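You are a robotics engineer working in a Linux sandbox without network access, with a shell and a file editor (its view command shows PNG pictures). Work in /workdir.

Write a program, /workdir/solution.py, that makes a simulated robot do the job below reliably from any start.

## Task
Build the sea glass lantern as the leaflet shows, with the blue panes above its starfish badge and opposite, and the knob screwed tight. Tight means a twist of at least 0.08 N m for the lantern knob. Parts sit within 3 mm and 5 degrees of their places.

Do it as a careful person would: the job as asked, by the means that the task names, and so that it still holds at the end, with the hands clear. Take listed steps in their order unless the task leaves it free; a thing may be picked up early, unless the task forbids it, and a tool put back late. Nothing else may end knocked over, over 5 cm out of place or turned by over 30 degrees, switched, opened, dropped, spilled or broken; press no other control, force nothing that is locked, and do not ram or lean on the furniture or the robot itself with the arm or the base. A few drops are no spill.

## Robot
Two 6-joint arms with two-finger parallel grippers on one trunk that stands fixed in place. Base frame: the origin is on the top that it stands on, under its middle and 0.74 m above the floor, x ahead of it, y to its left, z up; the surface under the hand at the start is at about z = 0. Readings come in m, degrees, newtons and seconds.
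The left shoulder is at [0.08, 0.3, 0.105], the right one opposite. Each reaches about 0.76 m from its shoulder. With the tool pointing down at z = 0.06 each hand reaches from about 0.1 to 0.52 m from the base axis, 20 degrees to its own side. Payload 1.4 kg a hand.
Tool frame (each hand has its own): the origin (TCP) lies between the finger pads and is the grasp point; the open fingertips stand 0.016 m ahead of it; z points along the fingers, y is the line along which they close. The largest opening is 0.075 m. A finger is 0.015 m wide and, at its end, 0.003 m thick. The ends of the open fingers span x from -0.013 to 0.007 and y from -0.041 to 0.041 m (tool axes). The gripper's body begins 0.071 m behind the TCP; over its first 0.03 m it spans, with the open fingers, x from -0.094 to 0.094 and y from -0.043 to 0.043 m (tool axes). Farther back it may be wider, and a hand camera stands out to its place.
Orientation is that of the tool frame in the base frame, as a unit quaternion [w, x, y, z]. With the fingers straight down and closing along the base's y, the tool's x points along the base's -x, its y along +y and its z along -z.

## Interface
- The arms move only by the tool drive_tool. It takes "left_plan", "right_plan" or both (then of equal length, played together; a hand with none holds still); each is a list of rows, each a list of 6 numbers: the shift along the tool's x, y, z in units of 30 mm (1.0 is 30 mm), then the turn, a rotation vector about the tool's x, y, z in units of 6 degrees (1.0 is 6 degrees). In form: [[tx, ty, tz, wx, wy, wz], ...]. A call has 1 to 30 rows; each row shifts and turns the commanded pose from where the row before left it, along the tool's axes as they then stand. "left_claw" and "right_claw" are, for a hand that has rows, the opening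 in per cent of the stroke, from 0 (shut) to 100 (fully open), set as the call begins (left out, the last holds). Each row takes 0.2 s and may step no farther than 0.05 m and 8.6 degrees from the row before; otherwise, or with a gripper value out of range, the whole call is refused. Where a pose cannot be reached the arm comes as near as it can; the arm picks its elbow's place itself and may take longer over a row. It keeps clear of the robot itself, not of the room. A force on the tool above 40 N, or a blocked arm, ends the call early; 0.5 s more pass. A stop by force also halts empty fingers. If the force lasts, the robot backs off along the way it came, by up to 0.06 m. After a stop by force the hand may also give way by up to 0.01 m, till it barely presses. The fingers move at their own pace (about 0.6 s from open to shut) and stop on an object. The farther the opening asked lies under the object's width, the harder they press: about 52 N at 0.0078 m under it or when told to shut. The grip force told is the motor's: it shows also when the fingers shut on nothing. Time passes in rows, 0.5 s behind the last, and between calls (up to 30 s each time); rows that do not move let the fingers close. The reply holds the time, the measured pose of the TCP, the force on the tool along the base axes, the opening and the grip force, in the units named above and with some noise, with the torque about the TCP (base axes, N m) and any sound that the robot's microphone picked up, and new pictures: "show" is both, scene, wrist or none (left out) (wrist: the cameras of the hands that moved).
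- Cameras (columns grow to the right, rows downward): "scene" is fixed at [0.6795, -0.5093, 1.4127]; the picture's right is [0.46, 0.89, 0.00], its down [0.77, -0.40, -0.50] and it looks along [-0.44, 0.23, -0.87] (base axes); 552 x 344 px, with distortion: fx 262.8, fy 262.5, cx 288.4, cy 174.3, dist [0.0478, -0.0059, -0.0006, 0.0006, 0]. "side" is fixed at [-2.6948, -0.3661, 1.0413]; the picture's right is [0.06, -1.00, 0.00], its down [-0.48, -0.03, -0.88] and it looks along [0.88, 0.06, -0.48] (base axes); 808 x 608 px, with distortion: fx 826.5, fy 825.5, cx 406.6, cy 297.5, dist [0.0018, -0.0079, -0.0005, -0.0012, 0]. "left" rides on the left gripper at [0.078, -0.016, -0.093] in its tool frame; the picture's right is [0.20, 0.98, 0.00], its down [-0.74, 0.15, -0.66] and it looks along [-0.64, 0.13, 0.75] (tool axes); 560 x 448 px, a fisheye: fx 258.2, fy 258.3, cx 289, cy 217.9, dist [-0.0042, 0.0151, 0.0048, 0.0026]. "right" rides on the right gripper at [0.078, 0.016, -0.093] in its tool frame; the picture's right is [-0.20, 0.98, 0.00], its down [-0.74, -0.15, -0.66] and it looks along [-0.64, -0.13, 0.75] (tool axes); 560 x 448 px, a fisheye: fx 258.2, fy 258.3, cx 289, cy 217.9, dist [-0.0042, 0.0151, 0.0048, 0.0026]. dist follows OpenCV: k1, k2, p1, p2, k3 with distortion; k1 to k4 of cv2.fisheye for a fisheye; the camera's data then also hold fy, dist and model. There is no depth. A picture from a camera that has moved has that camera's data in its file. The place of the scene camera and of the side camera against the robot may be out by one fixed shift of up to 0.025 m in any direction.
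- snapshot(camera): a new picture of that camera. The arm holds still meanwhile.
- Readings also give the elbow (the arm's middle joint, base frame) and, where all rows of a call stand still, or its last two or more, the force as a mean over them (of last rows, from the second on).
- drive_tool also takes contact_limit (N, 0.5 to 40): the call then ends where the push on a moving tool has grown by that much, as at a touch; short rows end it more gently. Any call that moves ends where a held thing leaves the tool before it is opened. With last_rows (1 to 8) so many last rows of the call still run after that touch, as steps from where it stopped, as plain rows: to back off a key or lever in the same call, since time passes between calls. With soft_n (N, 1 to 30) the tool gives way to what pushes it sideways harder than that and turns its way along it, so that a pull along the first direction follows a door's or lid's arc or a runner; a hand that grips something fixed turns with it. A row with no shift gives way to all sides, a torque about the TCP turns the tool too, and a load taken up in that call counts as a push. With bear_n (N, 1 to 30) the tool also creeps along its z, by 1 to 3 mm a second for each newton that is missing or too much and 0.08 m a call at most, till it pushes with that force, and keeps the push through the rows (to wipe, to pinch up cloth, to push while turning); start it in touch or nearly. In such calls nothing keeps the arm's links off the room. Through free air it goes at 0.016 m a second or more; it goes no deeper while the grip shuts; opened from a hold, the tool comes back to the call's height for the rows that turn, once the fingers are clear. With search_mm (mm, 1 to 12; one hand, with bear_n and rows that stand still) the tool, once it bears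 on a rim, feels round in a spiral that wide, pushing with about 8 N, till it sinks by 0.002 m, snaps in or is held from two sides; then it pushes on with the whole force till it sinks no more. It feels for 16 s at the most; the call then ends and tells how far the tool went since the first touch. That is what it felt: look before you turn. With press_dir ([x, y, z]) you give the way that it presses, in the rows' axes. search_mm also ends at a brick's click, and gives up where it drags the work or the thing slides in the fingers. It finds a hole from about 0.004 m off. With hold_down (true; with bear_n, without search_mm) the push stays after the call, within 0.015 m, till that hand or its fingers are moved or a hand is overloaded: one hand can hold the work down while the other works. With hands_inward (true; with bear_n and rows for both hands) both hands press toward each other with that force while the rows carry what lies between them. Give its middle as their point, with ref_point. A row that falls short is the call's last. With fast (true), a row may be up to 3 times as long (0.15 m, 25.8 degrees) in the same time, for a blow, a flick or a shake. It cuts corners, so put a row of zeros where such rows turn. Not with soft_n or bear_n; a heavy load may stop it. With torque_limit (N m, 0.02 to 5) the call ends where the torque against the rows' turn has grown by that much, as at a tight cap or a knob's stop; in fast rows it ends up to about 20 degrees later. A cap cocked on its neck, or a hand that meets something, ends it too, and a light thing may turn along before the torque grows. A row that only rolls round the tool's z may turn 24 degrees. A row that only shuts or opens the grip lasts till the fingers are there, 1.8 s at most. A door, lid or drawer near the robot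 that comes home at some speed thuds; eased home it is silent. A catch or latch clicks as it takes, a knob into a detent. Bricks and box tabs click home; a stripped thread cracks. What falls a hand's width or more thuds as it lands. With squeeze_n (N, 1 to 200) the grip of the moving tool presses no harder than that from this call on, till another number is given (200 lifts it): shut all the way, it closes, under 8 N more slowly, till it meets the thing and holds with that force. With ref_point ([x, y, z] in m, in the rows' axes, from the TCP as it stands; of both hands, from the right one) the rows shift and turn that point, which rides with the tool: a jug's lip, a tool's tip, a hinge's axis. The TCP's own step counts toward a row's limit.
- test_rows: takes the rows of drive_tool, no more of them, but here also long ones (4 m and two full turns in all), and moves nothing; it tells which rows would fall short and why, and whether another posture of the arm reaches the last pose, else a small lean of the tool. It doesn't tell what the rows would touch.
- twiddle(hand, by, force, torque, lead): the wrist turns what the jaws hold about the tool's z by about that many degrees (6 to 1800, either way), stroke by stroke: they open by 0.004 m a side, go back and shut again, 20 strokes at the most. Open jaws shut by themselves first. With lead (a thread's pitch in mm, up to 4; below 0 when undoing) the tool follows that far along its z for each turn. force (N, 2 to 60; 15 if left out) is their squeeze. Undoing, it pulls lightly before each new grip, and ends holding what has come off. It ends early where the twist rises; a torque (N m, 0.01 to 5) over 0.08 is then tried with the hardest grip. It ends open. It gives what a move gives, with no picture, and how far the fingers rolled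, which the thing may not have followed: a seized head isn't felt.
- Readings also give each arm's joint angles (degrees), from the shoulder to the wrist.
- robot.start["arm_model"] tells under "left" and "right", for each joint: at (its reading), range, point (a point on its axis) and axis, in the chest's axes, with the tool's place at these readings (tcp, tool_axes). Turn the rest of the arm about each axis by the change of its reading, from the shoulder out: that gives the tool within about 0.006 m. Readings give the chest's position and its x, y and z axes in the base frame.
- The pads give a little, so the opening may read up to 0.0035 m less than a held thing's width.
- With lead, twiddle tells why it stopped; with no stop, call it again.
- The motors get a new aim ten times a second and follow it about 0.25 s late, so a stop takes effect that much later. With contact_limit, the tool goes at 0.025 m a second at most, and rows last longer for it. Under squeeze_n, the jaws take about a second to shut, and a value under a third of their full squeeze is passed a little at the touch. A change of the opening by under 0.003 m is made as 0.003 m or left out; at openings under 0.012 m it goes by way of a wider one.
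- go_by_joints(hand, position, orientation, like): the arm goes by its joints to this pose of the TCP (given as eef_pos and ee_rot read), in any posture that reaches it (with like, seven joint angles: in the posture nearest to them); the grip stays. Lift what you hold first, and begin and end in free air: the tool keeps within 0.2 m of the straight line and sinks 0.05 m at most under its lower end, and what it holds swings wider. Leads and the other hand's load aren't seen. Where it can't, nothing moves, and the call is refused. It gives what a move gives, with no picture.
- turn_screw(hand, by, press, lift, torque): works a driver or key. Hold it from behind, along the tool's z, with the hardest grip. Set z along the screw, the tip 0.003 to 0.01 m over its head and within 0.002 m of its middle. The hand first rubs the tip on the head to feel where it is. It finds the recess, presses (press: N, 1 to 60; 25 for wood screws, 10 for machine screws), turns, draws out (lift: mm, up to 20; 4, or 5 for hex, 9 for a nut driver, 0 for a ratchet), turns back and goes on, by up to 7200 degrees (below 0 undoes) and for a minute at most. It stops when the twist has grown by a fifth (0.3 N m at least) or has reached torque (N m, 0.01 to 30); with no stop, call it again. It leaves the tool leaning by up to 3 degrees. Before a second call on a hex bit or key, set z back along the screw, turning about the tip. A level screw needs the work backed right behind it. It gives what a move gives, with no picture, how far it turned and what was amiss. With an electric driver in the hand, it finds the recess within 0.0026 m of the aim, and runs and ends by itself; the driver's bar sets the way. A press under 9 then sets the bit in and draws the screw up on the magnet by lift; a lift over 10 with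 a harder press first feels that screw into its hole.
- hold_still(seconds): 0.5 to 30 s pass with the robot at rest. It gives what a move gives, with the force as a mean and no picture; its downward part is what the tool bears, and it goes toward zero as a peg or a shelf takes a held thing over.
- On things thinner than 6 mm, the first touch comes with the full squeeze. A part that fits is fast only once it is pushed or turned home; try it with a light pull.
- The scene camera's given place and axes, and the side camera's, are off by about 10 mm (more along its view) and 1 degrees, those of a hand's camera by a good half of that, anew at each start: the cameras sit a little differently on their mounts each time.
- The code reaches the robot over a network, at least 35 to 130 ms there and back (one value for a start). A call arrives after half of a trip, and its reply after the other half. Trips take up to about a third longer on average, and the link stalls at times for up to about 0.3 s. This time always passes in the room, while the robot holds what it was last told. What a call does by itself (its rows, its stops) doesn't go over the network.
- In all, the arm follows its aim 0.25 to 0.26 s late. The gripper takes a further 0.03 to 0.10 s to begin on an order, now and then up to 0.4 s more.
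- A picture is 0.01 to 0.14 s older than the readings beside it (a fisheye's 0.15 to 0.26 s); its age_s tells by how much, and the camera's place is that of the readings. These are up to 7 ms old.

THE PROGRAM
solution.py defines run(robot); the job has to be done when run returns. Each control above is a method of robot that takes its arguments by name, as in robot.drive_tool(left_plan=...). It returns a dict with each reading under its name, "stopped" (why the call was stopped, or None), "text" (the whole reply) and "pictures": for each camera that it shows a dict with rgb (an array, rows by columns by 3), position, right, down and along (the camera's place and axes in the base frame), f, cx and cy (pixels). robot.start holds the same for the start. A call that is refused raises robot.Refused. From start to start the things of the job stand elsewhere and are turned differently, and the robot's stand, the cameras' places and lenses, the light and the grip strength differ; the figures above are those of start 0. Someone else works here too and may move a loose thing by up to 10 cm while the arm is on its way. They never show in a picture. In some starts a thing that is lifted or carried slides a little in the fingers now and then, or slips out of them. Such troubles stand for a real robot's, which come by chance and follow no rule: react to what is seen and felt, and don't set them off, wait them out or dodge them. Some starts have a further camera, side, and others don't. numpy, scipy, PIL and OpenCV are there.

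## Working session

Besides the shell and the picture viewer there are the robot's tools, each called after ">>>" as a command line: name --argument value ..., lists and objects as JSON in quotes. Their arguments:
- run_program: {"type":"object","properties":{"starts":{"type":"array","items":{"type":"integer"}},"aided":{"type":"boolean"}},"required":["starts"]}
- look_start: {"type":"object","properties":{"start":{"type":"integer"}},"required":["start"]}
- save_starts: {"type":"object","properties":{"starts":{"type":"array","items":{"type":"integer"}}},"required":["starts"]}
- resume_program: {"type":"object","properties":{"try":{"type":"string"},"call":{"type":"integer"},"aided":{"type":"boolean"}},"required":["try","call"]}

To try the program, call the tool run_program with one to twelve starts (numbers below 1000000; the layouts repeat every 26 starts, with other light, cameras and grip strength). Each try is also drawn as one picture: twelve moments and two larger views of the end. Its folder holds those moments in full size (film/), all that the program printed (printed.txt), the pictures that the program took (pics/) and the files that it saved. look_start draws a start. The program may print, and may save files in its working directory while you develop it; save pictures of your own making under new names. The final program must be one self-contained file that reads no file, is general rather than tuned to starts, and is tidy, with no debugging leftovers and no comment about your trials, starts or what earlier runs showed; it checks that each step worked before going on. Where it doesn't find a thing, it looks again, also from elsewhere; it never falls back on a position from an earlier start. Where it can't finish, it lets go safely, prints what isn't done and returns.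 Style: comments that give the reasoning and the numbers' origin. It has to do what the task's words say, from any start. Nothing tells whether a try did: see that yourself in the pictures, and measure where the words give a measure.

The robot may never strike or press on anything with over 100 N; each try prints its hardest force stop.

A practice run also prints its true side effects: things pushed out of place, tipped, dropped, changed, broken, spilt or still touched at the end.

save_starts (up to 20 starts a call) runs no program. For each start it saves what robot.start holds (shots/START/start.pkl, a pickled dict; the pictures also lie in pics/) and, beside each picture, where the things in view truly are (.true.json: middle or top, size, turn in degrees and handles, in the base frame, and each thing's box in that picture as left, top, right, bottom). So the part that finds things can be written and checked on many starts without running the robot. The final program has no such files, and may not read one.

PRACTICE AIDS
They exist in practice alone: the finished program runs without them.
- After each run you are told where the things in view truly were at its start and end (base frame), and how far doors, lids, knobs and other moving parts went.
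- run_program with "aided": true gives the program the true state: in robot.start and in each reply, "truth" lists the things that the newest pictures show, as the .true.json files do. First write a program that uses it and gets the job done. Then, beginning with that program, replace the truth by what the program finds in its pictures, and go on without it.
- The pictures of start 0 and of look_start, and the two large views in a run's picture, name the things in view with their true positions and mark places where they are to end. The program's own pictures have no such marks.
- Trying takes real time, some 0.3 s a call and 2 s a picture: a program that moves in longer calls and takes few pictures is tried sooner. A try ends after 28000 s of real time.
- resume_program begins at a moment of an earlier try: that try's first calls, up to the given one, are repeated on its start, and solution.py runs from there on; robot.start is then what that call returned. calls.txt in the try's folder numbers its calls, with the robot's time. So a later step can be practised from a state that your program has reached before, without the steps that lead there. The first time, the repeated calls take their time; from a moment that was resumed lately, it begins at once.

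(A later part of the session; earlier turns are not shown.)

```bash
cd /workdir; grep -E "^(ST|TRIAL|choose|CHECK|in hand)" runs/013_start1/log.txt | grep -v "ST fine" | cut -c1-120 | sed -n '80,260p'
```

```text
ST hover [-1.2 -1.8 20.9 -0.   0.1 -0.2] F [1.3 1.3 0.7]
ST land [ 1.2 -1.1 16.7  0.3  0.6  0.2] F [0.2 1.3 1.4]
ST push [ 1.  -1.  15.7  0.4  0.7  0.2] F [-0.2  1.7  0.9]
TRIAL 1 err [0. 0.]
ST hover [-0.5  0.7 21.4  0.2 -0.1  0.2] F [0.7 1.4 1.5]
ST land [ 1.8 -0.2 16.3  0.5  0.5  0.2] F [-1.   0.6  2.9]
ST push [ 1.  -0.7 15.4  0.7  0.6  0.1] F [0.3 1.5 0.5]
ST down [ 3.6 -0.8  0.4  0.3 -0.8  0.3] F [ 4.6  1.1 -5.9]
ST seen [ 4.2 -0.8  1.4  0.3 -1.   0.3] F [ 4.7  1.1 -5.8]
ST press 3 [ 4.  -0.8  0.9  0.4 -1.1  0.3] F [ 0.8  0.4 -4.6]
ST press 6 [ 3.7 -1.5 -0.3  0.5 -1.2  0.2] F [-0.3  0.5 -5.9]
ST press 0 [ 5.3 -1.4  1.6  0.6 -1.7  0.2] F [ 2.   0.1 -3.7]
CHECKPOINT post1 call 200
choose post cost 5.6 tilt 40 let go 0.0 pickable 64
in hand [-2.4  -0.89 -0.32 -0.66  0.23 -0.19] opening 0.0172
TRIAL 2 err [0. 0.]
ST hover [ 1.8 -2.1 23.6 -0.4 -0.4  0.2] F [ 1.6  0.4 -1.3]
ST land [ 0.3  0.5 17.8  0.4  0.4  0.2] F [ 1.  -0.1 -1.9]
ST push [-0.6  0.3 16.6  0.5  0.8  0.1] F [ 0.7  0.3 -2.8]
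TRIAL 2 err [0. 0.]
ST hover [ 0.6 -0.9 23.4 -0.1  0.1  0. ] F [0.2 0.4 0.5]
ST land [-0.7  0.  17.   0.6  0.9  0. ] F [ 0.1 -0.   0.3]
ST push [-1.1  0.1 16.5  0.7  1.1 -0. ] F [-0.1  0.1 -1.2]
TRIAL 2 err [1.2 0. ]
ST hover [ 2.2 -0.3 24.2  0.1 -0.1  0.1] F [ 1.1  1.  -0.2]
ST land [ 1.3  0.4 18.7  0.6  0.5  0.1] F [ 0.1 -0.6 -1.9]
ST push [ 1.3  0.  18.7  1.   0.3  0.1] F [ 2.3  0.4 -6.2]
TRIAL 2 err [-1.2  0. ]
ST hover [-0.8 -1.4 22.7 -0.   0.3 -0.1] F [-0.   0.   0.5]
ST land [-1.6 -1.1 16.3  0.8  1.  -0.2] F [-1.  -0.1  1.7]
ST push [-2.  -1.  15.4  0.9  1.  -0.2] F [-1.1  0.2  1. ]
ST down [-1.   0.1 -0.   0.2 -0.2 -0. ] F [ 1.8 -1.4 -6.1]
ST seen [-0.9 -0.2  1.1  0.2 -0.3 -0.1] F [ 1.8 -1.4 -6.1]
TRIAL 2 err [0.  1.2]
ST hover [ 0.5 -0.2 21.   0.2  0.  -0. ] F [0.1 0.8 1.5]
ST land [ 0.   1.1 18.3  0.6  0.5  0.2] F [-0.9 -0.6 -0.2]
ST push [-0.8  0.8 17.9  0.7  0.5  0. ] F [-0.2  0.  -2.2]
TRIAL 2 err [ 0.  -1.2]
ST hover [ 2.  -0.5 23.6 -0.  -0.2  0.3] F [-0.8 -0.8  0.6]
ST land [-0.2 -1.3 17.6  0.9  0.7 -0.1] F [-0.7 -0.7 -0.1]
ST push [-1.3 -0.9 16.7  1.1  1.  -0.2] F [-0.5 -0.2 -1.9]
TRIAL 2 err [0. 0.]
ST hover [-0.5 -0.9 24.8  0.1  0.1 -0.1] F [ 1.8 -0.2 -4. ]
ST land [ 0.1  0.4 17.7  1.   1.   0.1] F [-1.3 -0.7  1. ]
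ST push [-1.2  0.5 17.   1.1  1.2 -0. ] F [-0.5 -0.2 -1.1]
TRIAL 2 err [0. 0.]
ST hover [-0.4  0.3 21.9  0.2  0.3  0.1] F [-1.  -0.3  2.2]
ST land [-0.4  0.7 16.9  0.7  1.   0.1] F [-1.6 -0.9  2.6]
ST push [-1.6  0.4 16.   1.   1.2 -0.1] F [-0.3 -0.2 -0.4]
TRIAL 2 err [0. 0.]
ST hover [-0.3  0.4 24.   0.2  0.2  0.1] F [ 1.   0.1 -1.1]
ST land [-0.4  0.5 17.2  1.   1.   0. ] F [-1.2 -0.3  2.3]
ST push [-1.1  0.3 16.8  1.   1.1 -0. ] F [-0.5  0.1  0. ]
TRIAL 2 err [0. 0.]
ST hover [-0.2 -0.2 20.9  0.   0.1  0. ] F [-1.6  0.1  4.8]
ST land [ 0.1  0.2 17.4  0.5  0.7  0.1] F [-0.4 -0.2  1.3]
ST push [-1.3  0.5 16.3  0.7  1.   0. ] F [-0.4  0.2  0.3]
ST press 3 [-9.4  5.9 19.5  1.4  2.3 -0.2] F [-0.8 -0.3  0.5]
ST press 6 [-10.5   6.5  17.5   1.6   2.7  -0.2] F [-1.6 -0.1 -4.4]
ST press 0 [-9.3  6.5 18.4  1.7  2.6 -0.1] F [-0.3 -0.4 -3.3]
CHECKPOINT post2 call 287
choose post cost 5.2 tilt 32 let go 0.0 pickable 96
in hand [-4.45 -0.9  -0.97 -0.54  1.23 -0.7 ] opening 0.0172
TRIAL 3 err [0. 0.]
ST hover [-0.2 -2.5 22.3 -0.3 -0.2  0.1] F [ 2.8  1.8 -3.4]
ST land [-0.9  0.6 17.2  0.2  0.9  0.6] F [ 2.8  1.8 -3. ]
ST push [-1.6  0.2 14.9  0.4  1.3  0.6] F [ 1.4  2.7 -0.1]
ST down [-0.8 -0.4  0.7 -0.1 -0.4  0.4] F [ 4.1  0.8 -9.3]
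ST seen [-0.3 -0.2  1.2 -0.1 -0.3  0.4] F [ 4.1  0.8 -9.3]
TRIAL 3 err [0. 0.]
ST hover [-0.3 -0.7 23.1  0.1 -0.   0.2] F [ 3.3  2.1 -4.5]
ST land [-0.2  0.4 17.3  0.8  1.2  0.4] F [ 1.3  0.8 -1.1]
ST push [-0.9  0.6 16.1  0.9  1.3  0.4] F [0.4 1.1 0.3]
TRIAL 3 err [1.2 0. ]
ST hover [ 0.6 -1.8 23.3 -0.   0.2 -0.3] F [ 1.9  0.5 -4.1]
ST land [ 1.4  0.8 19.1  0.5  1.4  0.2] F [ 3.   0.7 -6. ]
ST push [ 1.5  0.8 18.9  0.5  1.4  0.2] F [ 2.1  0.5 -7. ]
TRIAL 3 err [-1.2  0. ]
ST hover [-0.2  0.8 23.5  0.5 -0.2 -0. ] F [ 2.2  1.9 -2. ]
ST land [-1.8 -0.6 17.3  1.1  1.  -0.5] F [ 2.   1.4 -2. ]
ST push [-1.6 -0.7 16.1  1.1  1.1 -0.4] F [ 0.9  1.5 -0.7]
TRIAL 3 err [0.  1.2]
ST hover [-1.4 -1.2 24.1 -0.2  0.1 -0.4] F [ 2.8  0.9 -4.6]
ST land [-0.2  1.2 17.8  0.5  1.5  0.1] F [ 3.   1.4 -5. ]
ST push [-0.8  0.9 17.   0.3  1.9  0.2] F [ 1.8  1.  -5.2]
TRIAL 3 err [ 0.  -1.2]
ST hover [ 0.3 -0.3 24.8  0.1 -0.2 -0.1] F [ 2.9 -0.5 -6.8]
ST land [-0.1 -1.7 19.2  0.7  1.  -0.3] F [ 4.1  1.2 -8.7]
ST push [ 0.6 -1.2 19.2  1.   1.3 -0.2] F [  3.7   0.8 -12.2]
TRIAL 3 err [0. 0.]
ST hover [-0.9 -2.5 24.9 -0.1  0.1 -0.4] F [ 3.5  1.  -6.8]
ST land [-1.   0.1 17.3  0.6  1.6 -0.1] F [ 2.6  0.9 -4. ]
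ST push [-1.3 -0.3 15.3  0.8  2.  -0.2] F [ 1.1  1.5 -1.4]
ST down [-1.4 -0.9  1.  -0.1 -0.5 -0.2] F [ 4.7  0.3 -9.7]
ST seen [-0.7 -0.3  1.3 -0.1 -0.6 -0. ] F [ 4.7  0.3 -9.7]
ST press 3 [-1.5 -1.   1.2 -0.1 -0.5 -0.3] F [ 0.7  0.3 -6.3]
ST press 6 [-2.2 -1.4  0.8 -0.1 -0.7 -0.5] F [ 0.1  0.5 -6.5]
ST press 0 [-1.2 -0.9  1.9  0.3 -1.  -0.4] F [ 1.6  0.4 -5.1]
CHECKPOINT post3 call 351
```

```bash
cd /workdir; cat src/k_arm.py src/m_grip.py src/n_job.py
```

```text
# ----------------------------------------------------------------------------------------------
# Driving the right arm.
# ----------------------------------------------------------------------------------------------

class Trouble(Exception):
    """A step did not go as it should."""


class Arm:
    """The joints are springs with dry friction. Rows go on from the pose last commanded, so that
    pose is kept track of, and each joint's command is led by what friction and weight take off."""
    STIFFNESS = np.array([300, 380, 380, 16, 20, 11]) * DEG        # N m per degree (measured)

    def __init__(self, robot, world, planner):
        self.robot, self.world, self.planner = robot, world, planner
        self.chain, self.tool = world.chain, world.tool
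        self.aim = self.tool.q.copy()       # the joint angles of the commanded pose
        self.lead = np.zeros(6)             # the part of them that is meant for friction
        self.lag = np.array([0.06, 0.12, 0.1, 0.6, 0.6, 0.6])     # degrees that friction takes
        self.droop = np.zeros(6)            # and that weight adds; both are learnt on the way
        self.reply = robot.start
        self.held = None

    @property
    def opening(self):
        return self.reply["right_grip_width"]

    @property
    def load(self):
        return self.held and (self.held.shape, self.held.local)

    def take(self, reply):
        self.reply = reply
        self.world.note(reply)

    def send(self, rows, **options):
        self.take(self.robot.drive_tool(right_plan=np.round(rows, 5).tolist(), **options))
        debug_call(self, rows, options)
        stopped = self.reply["stopped"]
        if stopped:
            self.rest_here()
        return stopped

    def rest_here(self):
        """After a stop the commanded pose is not known; an absolute order sets it anew."""
        self.aim, self.lead = self.tool.q.copy(), np.zeros(6)
        try:
            self.take(self.robot.go_by_joints(
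                hand="right", position=list(self.reply["right_eef_pos"]),
                orientation=list(self.reply["right_ee_rot"]),
                like=list(self.reply["right_joint angles"])))
            debug_call(self, [], {"sync": 1})
        except self.robot.Refused:
            pass

    def run(self, aims, rest=0, **options):
        """Commands these joint angles, one for each row, and then stands for some rows."""
        poses = self.chain.links(np.vstack([self.aim, *aims]))[0]
        rows = [to_twist(inv(a) @ b) / np.repeat([30 * MM, 6 * DEG], 3)
                for a, b in zip(poses, poses[1:])] + [np.zeros(6)] * rest
        for first in range(0, len(rows), 30):
            if len(aims):
                self.aim = aims[min(first + 30, len(aims)) - 1]
            last = first + 30 >= len(rows)
            stopped = self.send(rows[first:first + 30],
                                **{k: v for k, v in options.items() if last or k != "show"})
            if stopped:
                return stopped
        return None

    def follow(self, route, pace=35 * MM, rest=1, touching=False, **options):
        """Goes along straight lines in joint space, by this much for each row."""
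        aims, at, real = [], self.aim - self.lead + self.droop, self.tool.q
        for goal in route:
            way = self.chain.links(np.linspace(at, goal, 9))[0]
            steps = np.array([to_twist(inv(a) @ b) for a, b in zip(way, way[1:])])
            count = 8 * max(np.linalg.norm(steps[:, :3], axis=1).max() / pace,
                            np.linalg.norm(steps[:, 3:], axis=1).max() / min(5.5 * DEG, pace / 0.2))
            count = max(int(np.ceil(count)), int(np.abs(goal - at).max() / 10) + 1)
            move = goal - real
            self.lead = np.where(np.abs(move) > 0.1, self.lag * np.sign(move),
                                 self.lead.clip(-0.6 * self.lag, 0.6 * self.lag))
            aims += list(np.linspace(at, goal, count + 1)[1:] + self.lead - self.droop)
            at = real = goal
        stopped = self.run(aims, rest, **options)
        if not stopped and not touching:
            miss = (np.abs(move) > 0.5) * (self.tool.q - at).clip(-0.3, 0.3)
            debug_trail(self, move, pace)
            self.droop += 0.25 * miss
            self.lag[3:] = (self.lag - 0.08 * miss * np.sign(move))[3:].clip(0.2, 1)
        return stopped

    def straight(self, goals, step=10 * MM):
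        """The joint angles along straight lines through poses of the tool."""
        start, poses = self.tool.pose(), []
        for goal in np.reshape(goals, (-1, 4, 4)):
            twist = to_twist(inv(start) @ goal)
            count = int(max(np.linalg.norm(twist[:3]) / step, np.linalg.norm(twist[3:]) / (4 * DEG)))
            poses += [blend(start, goal, (k + 1) / (count + 1)) for k in range(count + 1)]
            start = goal
        route, reached = self.planner.solve(np.array(poses), self.tool.q, 2.0)
        if not reached.all():
            raise Trouble("the arm cannot go straight there")
        return route

    def slide(self, goals, pace=12 * MM, **options):
        return self.follow(self.straight(goals, pace), 1.2 * pace, **options)

    def nudge(self, point, step, force=0.0, **options):
        """Shifts a point that rides on the tool with the three large joints alone, which follow
        to 0.5 mm, while friction holds the wrist. Then pushes down with a force, if one is given."""
        q = self.tool.q
        T, J = self.chain.jacobian(q + self.tool.bend(q), self.tool.mount)
        move = np.linalg.solve(J[:3, :3] + np.cross(J[3:, :3].T, point - T[:3, 3]).T, step)
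        lead = np.r_[np.where(np.abs(move) > 0.05, self.lag[:3] * np.sign(move), self.lead[:3]), 0, 0, 0]
        goal = np.r_[self.aim[:3] + move + (lead - self.lead)[:3], (q - self.droop)[3:]]
        aims = list(np.linspace(self.aim, goal, int(np.linalg.norm(step) / (2 * MM)) + 2)[1:])
        if force:
            aims += list(np.linspace(goal, goal + self.strain(q, -force * EZ, point), 5))
        self.lead = lead
        return self.run(aims, **options)

    def strain(self, q, force, point, torque=(0, 0, 0)):
        """By how many degrees the joints give way under a push of the tool at a point."""
        T, J = self.chain.jacobian(q + self.tool.bend(q), self.tool.mount)
        wrench = np.r_[force, np.cross(point - T[:3, 3], force) + torque]
        return J.T @ wrench / DEG / self.STIFFNESS

    def press(self, goal, force, point, torque=(0, 0, 0), pace=4 * MM, **options):
        """Pushes with a force, so that the tool stands at the goal while it does."""
        q = self.straight(goal, np.inf)[-1]
        return self.follow([q + self.strain(q, force, point, torque)], pace, touching=True, **options)

    def felt(self, point):
        """The force that the tool exerts, if it touches at this point alone."""
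        A = np.transpose([self.strain(self.tool.q, axis, point) for axis in np.eye(3)])
        return np.linalg.lstsq(A / self.lag[:, None],
                               (self.aim + self.droop - self.tool.q) / self.lag, rcond=None)[0]

    def travel(self, goal, opening=None, **options):
        """Goes to joint angles by a free way; empty fingers take the opening on the way."""
        wide = max(self.opening, opening or 0)
        for margin in (20 * MM, 10 * MM):
            route = self.planner.path(self.tool.q, goal, wide, self.load, margin)
            if route is not None:
                break
        else:
            raise Trouble("no free way")
        if opening is not None:
            options["right_claw"] = self.claw(opening)
        if self.follow(route, **options):
            raise Trouble("stopped on the way: %s" % self.reply["stopped"])

    def claw(self, opening):
        return float(np.clip(100 * opening / STROKE, 0, 100))

    def set_fingers(self, opening, **options):
        self.run([], 2, right_claw=self.claw(opening), **options)

    def shot(self):
        """The picture of the last call, or a new one."""
        pictures = self.reply.get("pictures") or {}
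        if "right" not in pictures:
            self.run([], 1, show="wrist")
        return self.world.shot(self.reply)

    def look(self, *doubted):
        shot = self.shot()
        self.world.observe(shot, doubted)
        debug_look(self, shot)
        return shot


# ----------------------------------------------------------------------------------------------
# Ways to hold each part, and the choice among them.
# ----------------------------------------------------------------------------------------------

def grip(tilt, lowest, along=0.0, across=0.0):
    """The hand in a part's axes: closing along y, leaning by tilt, with the fingers' lowest point
    at a height and their tips' middle at x = along, y = across (mm)."""
    T = spin(180 - tilt, EY)
    tips = apply(T, MM * np.array([(7, 0, 16), (-13, 0, 16)]))
    return shift(along * MM - apply(T, (0, 0, 6 * MM))[0], across * MM,
                 lowest * MM - tips[:, 2].min()) @ T


def round_grip(tilt, middle):
    """As grip, for any tilt: the pads close on a round part's axis, at this height (mm)."""
    return shift(z=middle * MM) @ spin(180 - tilt, EY) @ shift(2 * MM, 0, -9 * MM)


class Handling:
    """grips: (hand in the part's axes, cost). width: of the part between the pads; gap: how much
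    wider they open; squeeze (N); lift: how far it must go straight up to be free; entry: how far
    above its seat it first meets the lantern."""

    def __init__(self, shape, grips, width, gap, squeeze, lift, entry):
        balls = hand_probe(round(width) + 4)
        grips = [(T, cost) for T, cost in grips
                 if (shape.distance(apply(T, balls[:, :3])) > balls[:, 3] / 2).all()]
        self.grips = np.array([T for T, _ in grips])
        self.costs = np.array([cost for _, cost in grips], float)
        self.width, self.open, self.squeeze = width * MM, (width + gap) * MM, squeeze
        self.lift, self.entry = lift * MM, entry * MM


HOLDER = Handling(holder_shape(), [(grip(tilt, 8), abs(tilt) / 10) for tilt in (-20, -10, 0, 10, 20, 30)],
                  50, 22, 25, 15, 6)
CANDLE = Handling(candle_shape(), [(grip(tilt, 23), abs(tilt) / 10) for tilt in range(-50, 61, 10)],
                  38, 26, 20, 15, 19)
POST = Handling(post_shape(), [(grip(tilt, low), tilt / 25 + low / 15)
                 for tilt in range(30, 72, 2) for low in (96, 86, 76, 66, 56)], 18, 24, 200, 24, 18.4)
PANE = Handling(pane_shape("glass"), [(grip(tilt, low), abs(tilt) / 30 + (70 - low) / 30)
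                 for tilt in range(-50, 66, 5) for low in (70, 60, 50, 40)], 4, 18, 30, 22, 94)
FRAME = Handling(frame_shape(), [(grip(tilt, 1.5, 0, 48 * side), abs(tilt) / 15)
                  for tilt in range(-30, 46, 5) for side in (-1, 1)], 24, 20, 50, 15, 10)
ROOF = Handling(roof_shape(), [(grip(tilt, 36), abs(tilt) / 15) for tilt in range(-30, 56, 5)],
                35.2, 26, 40, 15, 9)
KNOB = Handling(knob_shape(), [(grip(tilt, 9), abs(tilt - 35) / 15) for tilt in range(20, 56, 5)],
                27, 26, 20, 15, 9)


def turns_of(shape):
    return np.array([spin(a) for a in np.arange(0, 360, shape.period or 15)])


def rate_grips(planner, thing, T, handling, rise, floor=(0.0,)):
    """The cost of each (turn, grip) for a part at pose T that also has to be carried `rise`
    straight up from there. The hand may let go at any of the heights in `floor`; the height
    chosen is returned too."""
    hands = (T @ turns_of(thing.shape)[:, None] @ handling.grips).reshape(-1, 4, 4)
    obstacles = planner.obstacles([thing])
    cost, let_go = np.full(len(hands), np.inf), np.zeros(len(hands))
    top, reached = planner.solve(shift(z=rise) @ hands)
    left = np.flatnonzero(reached)
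    room = np.full(len(hands), 0.0)
    room[left] = planner.clearance(top[left], handling.width, obstacles)
    left = left[room[left] > 1 * MM]
    for height in floor:
        if not len(left):
            break
        q, reached = planner.solve(shift(z=height) @ hands[left], top[left])
        gap = np.min([room[left]] + [planner.clearance(q, opening, obstacles)
                                     for opening in (handling.width, handling.open)], 0)
        spare = np.minimum(planner.spare(q), planner.spare(top[left]))
        own = 0.06 * np.maximum(10 - spare, 0) ** 2 + 0.12 * np.maximum(6 - gap / MM, 0) ** 2 \
            + 0.15 * height / MM + 0.002 * np.abs(q[:, 4:] - (90, 0)).sum(1)
        better = reached & (gap > 0.5 * MM) & (own < cost[left])
        cost[left[better]], let_go[left[better]] = own[better], height
        left = left[~(reached & (gap > 4 * MM))]
    return cost.reshape(-1, len(handling.grips)), let_go.reshape(-1, len(handling.grips))


class Job:
    def __init__(self, robot):
        self.world = World(robot.start)
        self.planner = Planner(self.world, robot.start)
        self.arm = Arm(robot, self.world, self.planner)
        self.kit = Kit(self.world, self.arm)

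    def aside(self, hand, opening, distance, load=None):
        """A pose from which the open hand can go straight to this one, or back."""
        planner, best, choice = self.planner, -np.inf, None
        obstacles = planner.obstacles()
        back = -hand[:3, 2]
        level = unit(back * (1, 1, 0))
        for k, way in enumerate((back, unit(back + EZ), EZ, unit(back + level))):
            poses = np.array([shift(*way * d) @ hand for d in np.linspace(0, distance, 9)[1:]])
            q, reached = planner.solve(poses)
            room = planner.clearance(q, opening, obstacles)
            worth = min(room.min(), 5 * MM) + 0.2 * min(room[-1], 15 * MM) - 0.2 * MM * k
            if reached.all() and worth > best:
                best, choice = worth, (poses[-1], q[-1])
        if choice is None or best < 0:
            raise Trouble("no way to the grip")
        return choice

    def choose(self, thing, handling, seats, floor=(0.0,)):
        planner = self.planner
        pick = rate_grips(planner, thing, thing.pose(), handling, handling.lift)[0]
        best = None
        for seat in seats:
            T = self.kit.base.pose() @ seat
            place, let_go = rate_grips(planner, thing, T, handling, handling.entry + 6 * MM, floor)
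            total = pick.min(0) + place.min(0) + handling.costs
            g = total.argmin()
            if best is None or total[g] < best[0]:
                turns, k = turns_of(thing.shape), place[:, g].argmin()
                best = total[g], turns[pick[:, g].argmin()], handling.grips[g], seat @ turns[k], let_go[k, g], seat
        debug("choose", thing.name, "cost %.1f" % best[0], "tilt %.0f" % (angle_between(best[2][:3, 2], -EZ) * np.sign(best[2][0, 2])), "let go", best[4], "pickable", np.isfinite(pick.min(0)).sum())
        if not np.isfinite(best[0]):
            raise Trouble("no grip")
        return best[1:]

    def pick(self, thing, handling, turn, hold):
        arm, world = self.arm, self.world
        thing.turn(turn)
        arm.travel(self.aside(thing.pose() @ hold, handling.open, 45 * MM)[1], handling.open, rest=3, show="wrist")
        arm.look(thing)
        arm.slide(self.aside(thing.pose() @ hold, handling.open, 15 * MM)[0], rest=3, show="wrist")
        arm.look(thing)
        arm.slide(thing.pose() @ hold, 6 * MM)
        debug("grip miss", to_twist(inv(thing.pose() @ hold) @ world.tool.pose()) / np.repeat([MM, DEG], 3))
        arm.run([], 6, right_claw=0, squeeze_n=handling.squeeze)
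        thing.hand_over(world.hand)
        arm.held = thing
        A = adjoint(thing.local @ np.eye(4))
        A = adjoint(inv(thing.local))
        thing.loosen(A @ spread(np.array([0.7, 2, 0.7]), np.array([2, 1, 2])) @ A.T)
        arm.slide(shift(z=handling.lift) @ world.tool.pose(), 6 * MM, rest=3, show="wrist", touching=True)
        arm.look(thing)
        debug("in hand", to_twist(hold @ thing.local) / np.repeat([MM, DEG], 3), "opening", arm.opening)

    def miss(self, thing, seat):
        T, H = self.world.belief.relation(self.kit.base, thing)
        sd = np.sqrt(np.diag(H @ self.world.belief.cov @ H.T)) / np.repeat([MM, DEG], 3)
        e = to_twist(inv(seat) @ T) / np.repeat([MM, DEG], 3)
        debug("   miss", e.round(1), "sd", sd.round(1))
        return e

    def hand_for(self, thing, seat, up):
        return self.kit.base.pose() @ shift(z=up) @ seat @ inv(self.world.hand.local @ thing.local)

    def insert(self, thing, handling, seat, let_go):
        arm, world = self.arm, self.world
        for up in (20, 14, 10, 6):
            q, reached = self.planner.solve(self.hand_for(thing, seat, handling.entry + up * MM)[None])
            if reached[0]:
                break
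        arm.travel(q[0], rest=3, show="wrist")
        arm.look(thing)
        self.miss(thing, seat)
        for up in (4, 2.5):
            arm.slide(self.hand_for(thing, seat, handling.entry + up * MM), 5 * MM, rest=3, show="wrist")
            arm.look(thing)
            self.miss(thing, seat)
        arm.slide(self.hand_for(thing, seat, let_go - 2 * MM), 3 * MM, rest=3, show="wrist", touching=True)
        arm.look(thing)
        self.miss(thing, seat)
        arm.set_fingers(handling.open)
        thing.hand_over(self.kit.base)
        arm.held = None
        if let_go:
            thing.put(self.kit.base, seat, spread(1, 1))
        thing.loosen(slack(thing, 1, 1))
        arm.slide(self.aside(world.tool.pose(), handling.open, 45 * MM)[0], rest=3, show="wrist")
        arm.look(thing)
        self.miss(thing, seat)

    def mount(self, thing, handling, seats, floor=(0.0,)):
        debug("=====", thing.name)
        turn, hold, seat, let_go, used = self.choose(thing, handling, seats, floor)
        self.pick(thing, handling, turn, hold)
        self.insert(thing, handling, seat, let_go)
        return used

    def build(self):
        kit, foot = self.kit, self.world.chain.points[0]
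        self.mount(kit.holder, HOLDER, [shift(z=DECK * MM)])
        self.mount(kit.candle, CANDLE, [shift(*kit.holder.local[:2, 3], (DECK + 3) * MM)])
        far = lambda T: -np.linalg.norm(T[:2, 3] - foot[:2])
        sockets = sorted((shift(x * PITCH * MM, y * PITCH * MM, 13.6 * MM) for x, y in CORNERS),
                         key=lambda seat: far(kit.base.pose() @ seat))
        for post, seat in zip(sorted(kit.posts, key=lambda post: far(post.pose())), sockets):
            self.mount(post, POST, [seat])
        for k, colour in ((2, "blue"), (0, "blue"), (1, "green"), (3, "green")):
            pane = max((p for p in kit.panes if p.name.startswith(colour) and p.parent is not kit.base), key=lambda p: far(p.pose()))
            self.mount(pane, PANE, [spin(90 * k) @ shift(0, -PITCH * MM, DECK * MM)], np.arange(0, 51, 10) * MM)
        self.mount(kit.frame, FRAME, [shift(z=126 * MM)])
        self.mount(kit.roof, ROOF, [shift(z=127 * MM)])
        self.mount(kit.knob, KNOB, [shift(z=179 * MM)])


def run(robot):
    try:
        Job(robot).build()
    except Trouble as trouble:
        print("not done:", trouble)
        debug("TROUBLE", trouble)
```

```bash
cd /workdir; cat src/a_geom.py src/b_shape.py src/c_view.py src/d_parts.py
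```

```text
from functools import cached_property, lru_cache

import cv2
import numpy as np
from scipy.linalg import block_diag
from scipy.sparse.csgraph import dijkstra
from scipy.spatial import ConvexHull
from scipy.spatial.transform import Rotation

MM = 0.001
DEG = np.pi / 180
EX, EY, EZ = np.eye(3)


# ----------------------------------------------------------------------------------------------
# Poses. A pose is a 4 x 4 matrix; a twist is (shift, rotation vector).
# ----------------------------------------------------------------------------------------------

def rot(vector):
    return cv2.Rodrigues(np.asarray(vector, float))[0]


def rotvec(R):
    return Rotation.from_matrix(R).as_rotvec()


def pose(position=(0, 0, 0), R=None):
    T = np.eye(4)
    T[:3, 3] = position
    if R is not None:
        T[:3, :3] = R
    return T


def shift(x=0.0, y=0.0, z=0.0):
    return pose((x, y, z))


def spin(degrees, axis=EZ):
    return pose(R=rot(np.asarray(axis) * degrees * DEG))


def inv(T):
    return pose(-T[:3, :3].T @ T[:3, 3], T[:3, :3].T)


def apply(T, points):
    """Points under one pose, or under each of a stack of poses."""
    moved = np.asarray(points, T.dtype) @ np.swapaxes(T[..., :3, :3], -1, -2)
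    return moved + (T[..., None, :3, 3] if np.ndim(points) > 1 else T[..., :3, 3])


def from_twist(twist):
    return pose(twist[:3], rot(twist[3:]))


def to_twist(T):
    return np.r_[T[:3, 3], rotvec(T[:3, :3])]


def adjoint(T):
    """Carries a twist from T's own axes into the axes that T is given in."""
    A = np.zeros((6, 6))
    A[:3, :3] = A[3:, 3:] = T[:3, :3]
    A[:3, 3:] = np.cross(T[:3, 3], T[:3, :3].T).T
    return A


def unit(v):
    v = np.asarray(v, float)
    return v / (np.linalg.norm(v, axis=-1, keepdims=True) + 1e-12)


def wrap(degrees, period=360.0):
    return (degrees + period / 2) % period - period / 2


def heading(v):
    return np.arctan2(v[1], v[0]) / DEG


def angle_between(a, b):
    return np.arccos(np.clip(unit(a) @ unit(b), -1, 1)) / DEG


def blend(A, B, share):
    """The pose that lies this share of the way from A to B."""
    turn = rotvec(B[:3, :3] @ A[:3, :3].T)
    return pose(A[:3, 3] + share * (B[:3, 3] - A[:3, 3]), rot(share * turn) @ A[:3, :3])




# ----------------------------------------------------------------------------------------------
# Shapes: convex solids (for hiding and for collisions) and edges (to be matched in pictures).
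# ----------------------------------------------------------------------------------------------

CORNERS = ((1, 1), (-1, 1), (-1, -1), (1, -1))


class Shape:
    """Built from measures in mm, kept in m. `dark` is the side of an edge known to be darker."""

    def __init__(self, paint="pale", period=90, tilts=(0,), rough=1):
        self.paint = paint              # the colour of the solids added next
        self.period = period            # the turn about z after which it looks the same; 0: round
        self.tilts = tilts              # the turns about x at which it can rest on a table
        self.rough = rough              # how much less exact than usual its measures are
        self.solids = []                # (convex hull, colour)
        self.mantles = []               # round walls, whose outline depends on the view
        self.points, self.tangents, self.dark = (np.zeros((0, 3)) for _ in range(3))
        self.line = np.zeros(0, int)    # which edge each point belongs to
        self.lines = 0

    def solid(self, corners):
        self.solids.append((ConvexHull(np.array(corners, float) * MM), self.paint))

    def block(self, x, y, z):
        self.solid([(a, b, c) for a in x for b in y for c in z])

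    def drum(self, *rims):
        """A convex round solid through rims given as (radius, z)."""
        a = np.arange(16) * np.pi / 8
        self.solid([(r * np.cos(t), r * np.sin(t), z) for r, z in rims for t in a])

    def tube(self, inner, outer, z):
        for k in range(8):
            a = (k + np.array([0, 0.5, 1])) * np.pi / 4
            wall = [(outer, t) for t in a] + [(inner / np.cos(np.pi / 8), t) for t in a[::2]]
            self.solid([(r * np.cos(t), r * np.sin(t), h) for r, t in wall for h in z])

    def _add(self, points, tangents, dark):
        self.points = np.vstack([self.points, points * MM])
        self.tangents = np.vstack([self.tangents, np.broadcast_to(unit(tangents), points.shape)])
        self.dark = np.vstack([self.dark, np.broadcast_to(dark, points.shape)])
        self.line = np.r_[self.line, np.full(len(points), self.lines)]
        self.lines += 1

    def edge(self, a, b, count, dark=(0, 0, 0)):
        a, b = np.array(a, float), np.array(b, float)
        share = (np.arange(count) + 1.0) / (count + 1)
        self._add(a + share[:, None] * (b - a), b - a, np.array(dark, float))

    def square(self, half, z, count, at=(0, 0), dark=0):
        """The four sides of a level square; dark is +1 for darker inside, -1 for outside."""
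        for k in range(4):
            out, side = rot(EZ * k * np.pi / 2)[:, :2].T
            middle = np.array([*at, z]) + half * out
            self.edge(middle - half * side, middle + half * side, count, -dark * out)

    def rectangle(self, x, y, z):
        for k in (0, 1):
            self.edge((x[0], y[k], z), (x[1], y[k], z), int(x[1] - x[0]) // 12 + 1)
            self.edge((x[k], y[0], z), (x[k], y[1], z), int(y[1] - y[0]) // 12 + 1)

    def uprights(self, half, z, count):
        for x, y in CORNERS:
            self.edge((x * half, y * half, z[0]), (x * half, y * half, z[1]), count)

    def circle(self, radius, z, count, dark=0):
        for a in np.split(np.arange(count) * 2 * np.pi / count, 4):
            out = np.c_[np.cos(a), np.sin(a), 0 * a]
            self._add(radius * out + z * EZ, np.cross(EZ, out), -dark * out)

    def mantle(self, low, high, count):
        """The wall between two rims, each (radius, z)."""
        self.mantles.append((np.array(low) * MM, np.array(high) * MM, count))

    def include(self, other, T):
        """Adds another shape's solids and straight edges, at pose T."""
        self.solids += [(ConvexHull(apply(T, hull.points)), paint) for hull, paint in other.solids]
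        for k in range(other.lines):
            on = other.line == k
            self._add(apply(T, other.points[on]) / MM, other.tangents[on] @ T[:3, :3].T,
                      other.dark[on] @ T[:3, :3].T)

    def finish(self):
        """Packs the solids' planes into arrays, padded with planes that cut nothing."""
        planes = [np.unique(hull.equations.round(7), axis=0) for hull, _ in self.solids]
        self.normals = np.zeros((len(planes), max(map(len, planes)), 3), np.float32)
        self.offsets = np.ones(self.normals.shape[:2], np.float32)
        for k, own in enumerate(planes):
            self.normals[k, :len(own)], self.offsets[k, :len(own)] = own[:, :3], -own[:, 3]
        self.corners = np.vstack([hull.points for hull, _ in self.solids])
        self.low, self.high = self.corners.min(0), self.corners.max(0)
        self.middle = (self.low + self.high) / 2
        self.radius = np.linalg.norm(self.corners - self.middle, axis=1).max()
        self.loose = self.radius < 0.1      # a part, not the base, a board or the leaflet
        return self

    @cached_property
    def skin(self):
        """Points strewn evenly over the surface, with their normals and colours."""
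        triangles = np.vstack([hull.points[hull.simplices] for hull, _ in self.solids])
        normals = np.vstack([hull.equations[:, :3] for hull, _ in self.solids])
        paints = np.concatenate([[list(COLOURS).index(paint)] * hull.nsimplex
                                 for hull, paint in self.solids])
        sides = triangles[:, 1:] - triangles[:, :1]
        area = np.linalg.norm(np.cross(sides[:, 0], sides[:, 1]), axis=1)
        random = np.random.default_rng(0)
        k = random.choice(len(area), 3000, p=area / area.sum())
        points = (random.dirichlet((1, 1, 1), len(k))[:, None] @ triangles[k])[:, 0]
        bare = self.distance(points + 0.2 * MM * normals[k]) > 0
        return points[bare], normals[k][bare], paints[k][bare]

    @cached_property
    def cloud(self):
        """Corners and surface points some 6 mm apart, to be tested against other shapes."""
        points = np.vstack([self.corners, self.points, self.skin[0]])
        return points[np.unique(np.floor(points / (6 * MM)), axis=0, return_index=True)[1]]

    def resting(self, yaw, tilt):
        """The pose in which it lies on the plane z = 0, with its middle over the origin."""
        T = spin(yaw) @ spin(tilt, EX)
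        return shift(*-apply(T, self.middle)[:2], -apply(T, self.corners)[:, 2].min()) @ T

    def edges(self, eye):
        """Points, tangents, dark sides and edge numbers, with the outlines as seen from eye."""
        parts = [(self.points, self.tangents, self.dark, self.line)]
        for k, ((r0, z0), (r1, z1), count) in enumerate(self.mantles):
            # The line of sight grazes a cone where it lies in the cone's tangent plane.
            reach = (r0 + (r1 - r0) * (eye[2] - z0) / (z1 - z0)) / (np.hypot(*eye[:2]) + 1e-9)
            for side in (0, 1) if abs(reach) < 0.9 else ():
                a = np.arctan2(eye[1], eye[0]) + (2 * side - 1) * np.arccos(reach)
                out = np.array([np.cos(a), np.sin(a), 0])
                low, high = r0 * out + z0 * EZ, r1 * out + z1 * EZ
                points = low + np.outer((np.arange(count) + 1.0) / (count + 1), high - low)
                parts.append((points, np.tile(unit(high - low), (count, 1)), points * 0,
                              np.full(count, self.lines + 2 * k + side)))
        return [np.concatenate(column) for column in zip(*parts)]

    def hides(self, eye, points, grow):
        """Which points lie behind or in the shape, grown by `grow`, as seen from eye."""
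        rays = points - eye
        share = np.clip(rays @ (self.middle - eye) / (rays * rays).sum(1), 0, 1)
        miss = np.linalg.norm(eye + share[:, None] * rays - self.middle, axis=1)
        near = np.flatnonzero(miss < self.radius + 2 * abs(grow))
        hidden = np.zeros(len(points), bool)
        if len(near):
            room = (self.offsets + grow - self.normals @ eye).astype(np.float32)[..., None]
            slope = self.normals @ rays[near].T.astype(np.float32)
            slope[slope == 0] = 1e-12
            cut = room / slope
            enter = np.maximum(np.where(slope < 0, cut, 0).max(1), 0)
            leave = np.minimum(np.where(slope > 0, cut, 1).min(1), 1)
            hidden[near] = (enter < leave).any(0)
        return hidden

    def distance(self, points):
        """A lower bound of each point's distance from the shape; below zero inside."""
        gaps = self.normals @ points.T.astype(np.float32) - self.offsets[..., None]
        return gaps.max(1).min(0)
# ----------------------------------------------------------------------------------------------
# Pictures of a hand's fisheye camera.
# ----------------------------------------------------------------------------------------------

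# Each colour's mean and spread in warmth, (R - B) / max, and in greenness, (G - (R + B) / 2) / max,
# in a picture balanced so that the lantern base's top is white.
COLOURS = {
    "pale": [(0.0, 0.09, 0.0, 0.04)],
    "cream": [(0.11, 0.08, 0.02, 0.035)],
    "slate": [(-0.12, 0.16, 0.0, 0.04)],
    "wood": [(0.28, 0.07, 0.03, 0.025)],
    "brass": [(0.72, 0.2, 0.09, 0.07), (0.33, 0.12, 0.135, 0.04)],      # dull, and shining
    "flame": [(0.48, 0.12, 0.04, 0.04)],
    "teal": [(-0.3, 0.1, 0.135, 0.05)],
    "blue": [(-0.5, 0.25, -0.03, 0.06)],
    "green": [(0.05, 0.12, 0.33, 0.15)],
}
COLOURS["glass"] = COLOURS["blue"] + COLOURS["green"]


class Picture:
    def __init__(self, data):
        self.focal = np.array([data["f"], data.get("fy", data["f"])])
        self.centre = np.array([data["cx"], data["cy"]])
        self.dist = np.array(data["dist"], float)
        self.rgb = np.asarray(data["rgb"], np.float32)[..., :3]
        # Edges are sought in brightness and two colour differences. Shading and wood grain
        # hardly show in the latter, so they count a little more.
        mix = np.array([[0.3, 0.5, 0.2], [0.9, -0.9, 0], [0.45, 0.45, -0.9]], np.float32)
        self.channels = self.rgb @ mix.T
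        rows, columns = np.indices(self.rgb.shape[:2])
        lit = cv2.blur(self.rgb.max(2), (3, 3)) > 12
        rim = np.hypot(columns - self.centre[0], rows - self.centre[1]) > 0.95 * self.focal[0]
        self.valid = cv2.erode((lit | ~rim).astype(np.uint8), np.ones((7, 7), np.uint8),
                               borderValue=0, borderType=cv2.BORDER_CONSTANT)

    def colours(self, white):
        """How well each pixel agrees with each of the colours, from 0 to 1."""
        r, g, b = np.moveaxis(cv2.GaussianBlur(self.rgb, (0, 0), 0.8) / np.float32(white), 2, 0)
        top = np.maximum(np.maximum(r, g), b) + 1e-3
        warm, green = (r - b) / top, (g - (r + b) / 2) / top
        return np.stack([np.max([np.exp(-0.5 * (((warm - w) / dw) ** 2 + ((green - n) / dn) ** 2) ** 2 / 3)
                                 for w, dw, n, dn in kinds], 0) for kinds in COLOURS.values()], 2)

    def project(self, X):
        """Pixels of points given in the camera's axes."""
        r = np.hypot(X[..., 0], X[..., 1]) + 1e-12
        t = np.minimum(np.arctan2(r, X[..., 2]), 1.6)
        t2, k = t * t, self.dist
        scale = t * (1 + t2 * (k[0] + t2 * (k[1] + t2 * (k[2] + t2 * k[3])))) / r
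        return self.centre + self.focal * X[..., :2] * scale[..., None]

    def rays(self, pixels):
        xy = (np.asarray(pixels, float) - self.centre) / self.focal
        d = np.linalg.norm(xy, axis=-1) + 1e-12
        t, k = d, self.dist
        for _ in range(8):
            t2 = t * t
            t = d / (1 + t2 * (k[0] + t2 * (k[1] + t2 * (k[2] + t2 * k[3]))))
        return np.concatenate([xy * (np.sin(t) / d)[..., None], np.cos(t)[..., None]], -1)

    def at(self, image, pixels):
        """The image's values at the nearest pixels; zero outside."""
        x, y = np.rint(pixels[..., 0]).astype(int), np.rint(pixels[..., 1]).astype(int)
        inside = (x >= 0) & (y >= 0) & (x < image.shape[1]) & (y < image.shape[0])
        values = image[np.where(inside, y, 0), np.where(inside, x, 0)]
        values[~inside] = 0
        return values

    def peaks(self, pixels, normals, dark, reach):
        """The sharpest steps within `reach` pixels across each edge point: their offsets and
        their strengths (0 to 1). A step of the wrong sense counts as none."""
        across = np.arange(-2 * reach - 3, 2 * reach + 4) / 2
        total = 0
        for along in (-1.2, 0, 1.2):
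            spots = (pixels + along * normals[:, ::-1] * (1, -1))[:, None] \
                + across[:, None] * normals[:, None]
            total = total + cv2.remap(self.channels, spots.astype(np.float32), None,
                                      cv2.INTER_CUBIC, borderMode=cv2.BORDER_REPLICATE)
        kernel = np.array([[-0.5, -1.5, -2, 0, 2, 1.5, 0.5]], np.float32) / 19.5
        change = cv2.filter2D(total, -1, kernel)[:, 3:-3]           # grey levels per pixel
        size = np.where(change[..., 0] * dark[:, None] > 0, 0, np.linalg.norm(change, axis=2))
        before, top, after = size[:, :-2], size[:, 1:-1], size[:, 2:]
        where = across[4:-4] + 0.25 * (before - after) / np.minimum(before - 2 * top + after, -1e-6)
        # Grain gives steps of about 1.5; a plain edge gives 5 to 40.
        strength = ((top > before) & (top >= after)) * np.clip((top - 1.5) / (top + 5), 0, 1)
        best = np.argsort(-strength, 1)[:, :2 + reach // 3]
        return (np.take_along_axis(a, best, 1).astype(np.float32)
                for a in (where.clip(-reach, reach), strength))


# ----------------------------------------------------------------------------------------------
# The kit's parts and the hand, in mm as measured in close pictures. Each part's origin is the
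# middle of its underside.
# ----------------------------------------------------------------------------------------------

STROKE = 75 * MM    # the fingers' largest opening
PITCH = 48          # of the posts, from the lantern's middle
DECK = 32           # the base's top
BOARD = 8           # the boards' thickness
SLOTS = (-84, -28, 28, 84)
POST_RACKS = [((75, 114), (-104, 104), 24)]
PANE_RACKS = [((-105, -45), (y - 6, y + 6), 22) for y in SLOTS]
POST_SEATS = [shift(96 * MM, y * MM, BOARD * MM) for y in SLOTS]
PANE_SEATS = [shift(-74.5 * MM, y * MM, BOARD * MM) for y in SLOTS]


def base_shape():
    s = Shape("slate")
    s.block((-75, 75), (-75, 75), (0, 13))
    s.paint = "pale"
    s.block((-68, 68), (-68, 68), (13, DECK))
    s.paint = "brass"
    s.tube(26, 28.7, (DECK, 38))
    s.square(75, 13, 20)
    s.square(75, 0, 10)
    s.square(68, DECK, 24)
    s.square(68, 13, 14, dark=-1)
    for x, y in CORNERS:
        s.square(9.15, DECK, 4, (x * PITCH, y * PITCH), dark=1)
    s.circle(26, 38, 24)
    s.circle(28.7, 38, 24)
    s.circle(26, DECK, 24, dark=-1)
    s.circle(28.7, DECK, 24, dark=1)
    return s.finish()


def board_shape(racks, load=None, seats=()):
    s = Shape("wood", 360, rough=4)
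    s.block((-130, 130), (-120, 120), (0, BOARD))
    s.rectangle((-130, 130), (-120, 120), BOARD)
    s.rectangle((-130, 130), (-120, 120), 0)
    for x, y, top in racks:
        s.block(x, y, (BOARD, top))
        s.rectangle(x, y, top)
    for seat in seats:
        s.include(load, seat)
    return s.finish()


def post_shape():
    s = Shape("cream", 90, (0, 90))
    s.block((-9, 9), (-9, 9), (0, 112.4))
    s.drum((4, 112.4), (4, 116), (1.5, 122.5))
    s.uprights(9, (0, 112.4), 16)
    for k in range(4):
        out, side = rot(EZ * k * np.pi / 2)[:, :2].T
        s.edge(9 * out - 9 * side, 9 * out + 9 * side, 4)
        s.edge(9 * out - 2.2 * side + 18.4 * EZ, 9 * out + 2.2 * side + 18.4 * EZ, 2, dark=EZ)
        for e in (-1, 1):
            groove = 9 * out + 2.2 * e * side
            s.edge(groove + 18 * EZ, groove + 104 * EZ, 12, dark=-e * side)
            s.edge(9 * out + 4 * e * side + 112.4 * EZ, 9 * (out + e * side) + 112.4 * EZ, 2)
    s.mantle((4, 112.4), (4, 117), 3)
    return s.finish()


def pane_shape(colour):
    s = Shape(colour, 180, (0, 90))
    s.block((-42.5, 42.5), (-2, 2), (0, 94))
    for y in (-2, 2):
        for z in (0, 94):
            s.edge((-42.5, y, z), (42.5, y, z), 14)
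        for x in (-42.5, 42.5):
            s.edge((x, y, 0), (x, y, 94), 14)
    return s.finish()


def frame_shape():
    s = Shape()
    for e in (-1, 1):
        s.block((-60, 60), (36 * e, 60 * e), (0, 10))
        s.block((36 * e, 60 * e), (-36, 36), (0, 10))
    for z in (0, 10):
        s.square(60, z, 18)
        s.square(36, z, 12)
    s.uprights(60, (0, 10), 2)
    for x, y in CORNERS:
        s.square(4.6, 10, 2, (x * PITCH, y * PITCH), dark=1)
    return s.finish()


def roof_shape():
    s = Shape("teal")
    s.solid([(x * r, y * r, z) for x, y in CORNERS for r, z in ((64, 9), (64, 10.5), (17.6, 35))])
    s.block((-35, 35), (-35, 35), (0, 9))
    s.block((-17.6, 17.6), (-17.6, 17.6), (35, 52))
    s.paint = "brass"
    s.drum((2.7, 52), (2.7, 61))
    s.square(64, 10.5, 20)
    s.square(17.6, 52, 6)
    s.square(17.6, 35, 6)
    s.uprights(17.6, (35, 52), 4)
    for x, y in CORNERS:
        s.edge((64 * x, 64 * y, 10.5), (17.6 * x, 17.6 * y, 35), 10)
    s.mantle((2.7, 52), (2.7, 61), 4)
    return s.finish()


def holder_shape():
    s = Shape("brass", 0, (0, 90, 180))
    s.tube(20.3, 25, (0, 22))
    s.drum((25, 0), (25, 3))
    s.circle(25, 22, 40)
    s.circle(20.3, 22, 32)
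    s.circle(25, 0, 32)
    s.circle(20.3, 3, 24)
    s.mantle((25, 0), (25, 22), 6)
    return s.finish()


def candle_shape():
    s = Shape("cream", 0, (0, 90))
    s.drum((19, 0), (19, 41))
    s.paint = "flame"
    s.drum((2, 41), (4, 48), (1, 58))
    s.circle(19, 41, 32)
    s.circle(19, 0, 32)
    s.mantle((19, 0), (19, 41), 10)
    return s.finish()


def knob_shape():
    s = Shape("brass", 0, (0, 92, 146, 180))
    s.drum((10.5, 0), (10.5, 12))
    s.paint = "pale"
    s.drum((13.5, 12), (13.5, 25.5), (9, 31))
    s.circle(10.5, 0, 20)
    s.circle(13.5, 12, 24)
    s.circle(13.5, 25.5, 24)
    s.circle(9, 31, 16)
    s.mantle((10.5, 0), (10.5, 12), 3)
    s.mantle((13.5, 12), (13.5, 25.5), 5)
    s.mantle((13.5, 25.5), (9, 31), 2)
    return s.finish()


def leaflet_shape(w=210, d=150, h=265):
    """The sheet leans back from its lower edge, on a stand."""
    s = Shape("pale", 360, rough=25)
    s.solid([(x, y, z) for x in (-w, w) for y, z in ((0, 0), (d, h), (193, 0))])
    s.edge((-w, 0, 0), (w, 0, 0), 30)
    s.edge((-w, d, h), (w, d, h), 20)
    for x in (-w, w):
        s.edge((x, 0, 0), (x, d, h), 24)
    return s.finish()


@lru_cache(None)
def hand_shape(opening):
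    """Fingers and gripper body in the tool's axes; the opening in mm."""
    s = Shape()
    for side in (-1, 1):
        def at(x, y, z):
            return x, side * (y + opening / 2), z
        tip, kink, knee = at(6.6, 2.85, 15.8), at(6.6, 7.63, -11.2), at(6.6, 23.07, -48.3)
        front, root = at(6.6, -0.73, 15.8), at(6.6, 3.9, -60)
        back, heel = at(-3.75, -0.73, 15.8), at(-48.7, 2.4, -32)
        waist = [kink, at(6.6, 0.9, -11.2), at(-29.1, 1, -11.2)]
        s.solid([tip, front, back, at(-3.75, 2.85, 15.8)] + waist)
        s.solid(waist + [knee, heel, root, at(6.6, 23, -63), at(-48.7, 20, -63), at(-48.7, 4, -63)])
        s.solid([heel] + [at(x, y, z) for x in (-48.7, -100) for y in (4, 20) for z in (-45, -63)])
        s.edge(tip, kink, 8, dark=-side * EY)
        s.edge(kink, knee, 12, dark=-side * EY)
        s.edge(tip, front, 2, dark=-EZ)
        s.edge(back, heel, 12, dark=EX)
        s.edge(front, root, 14)
    s.block((-100, 7), (-47, 47), (-90, -62))
    s.block((-71, -17), (-27, 27), (-190, -90))
    return s.finish()
```

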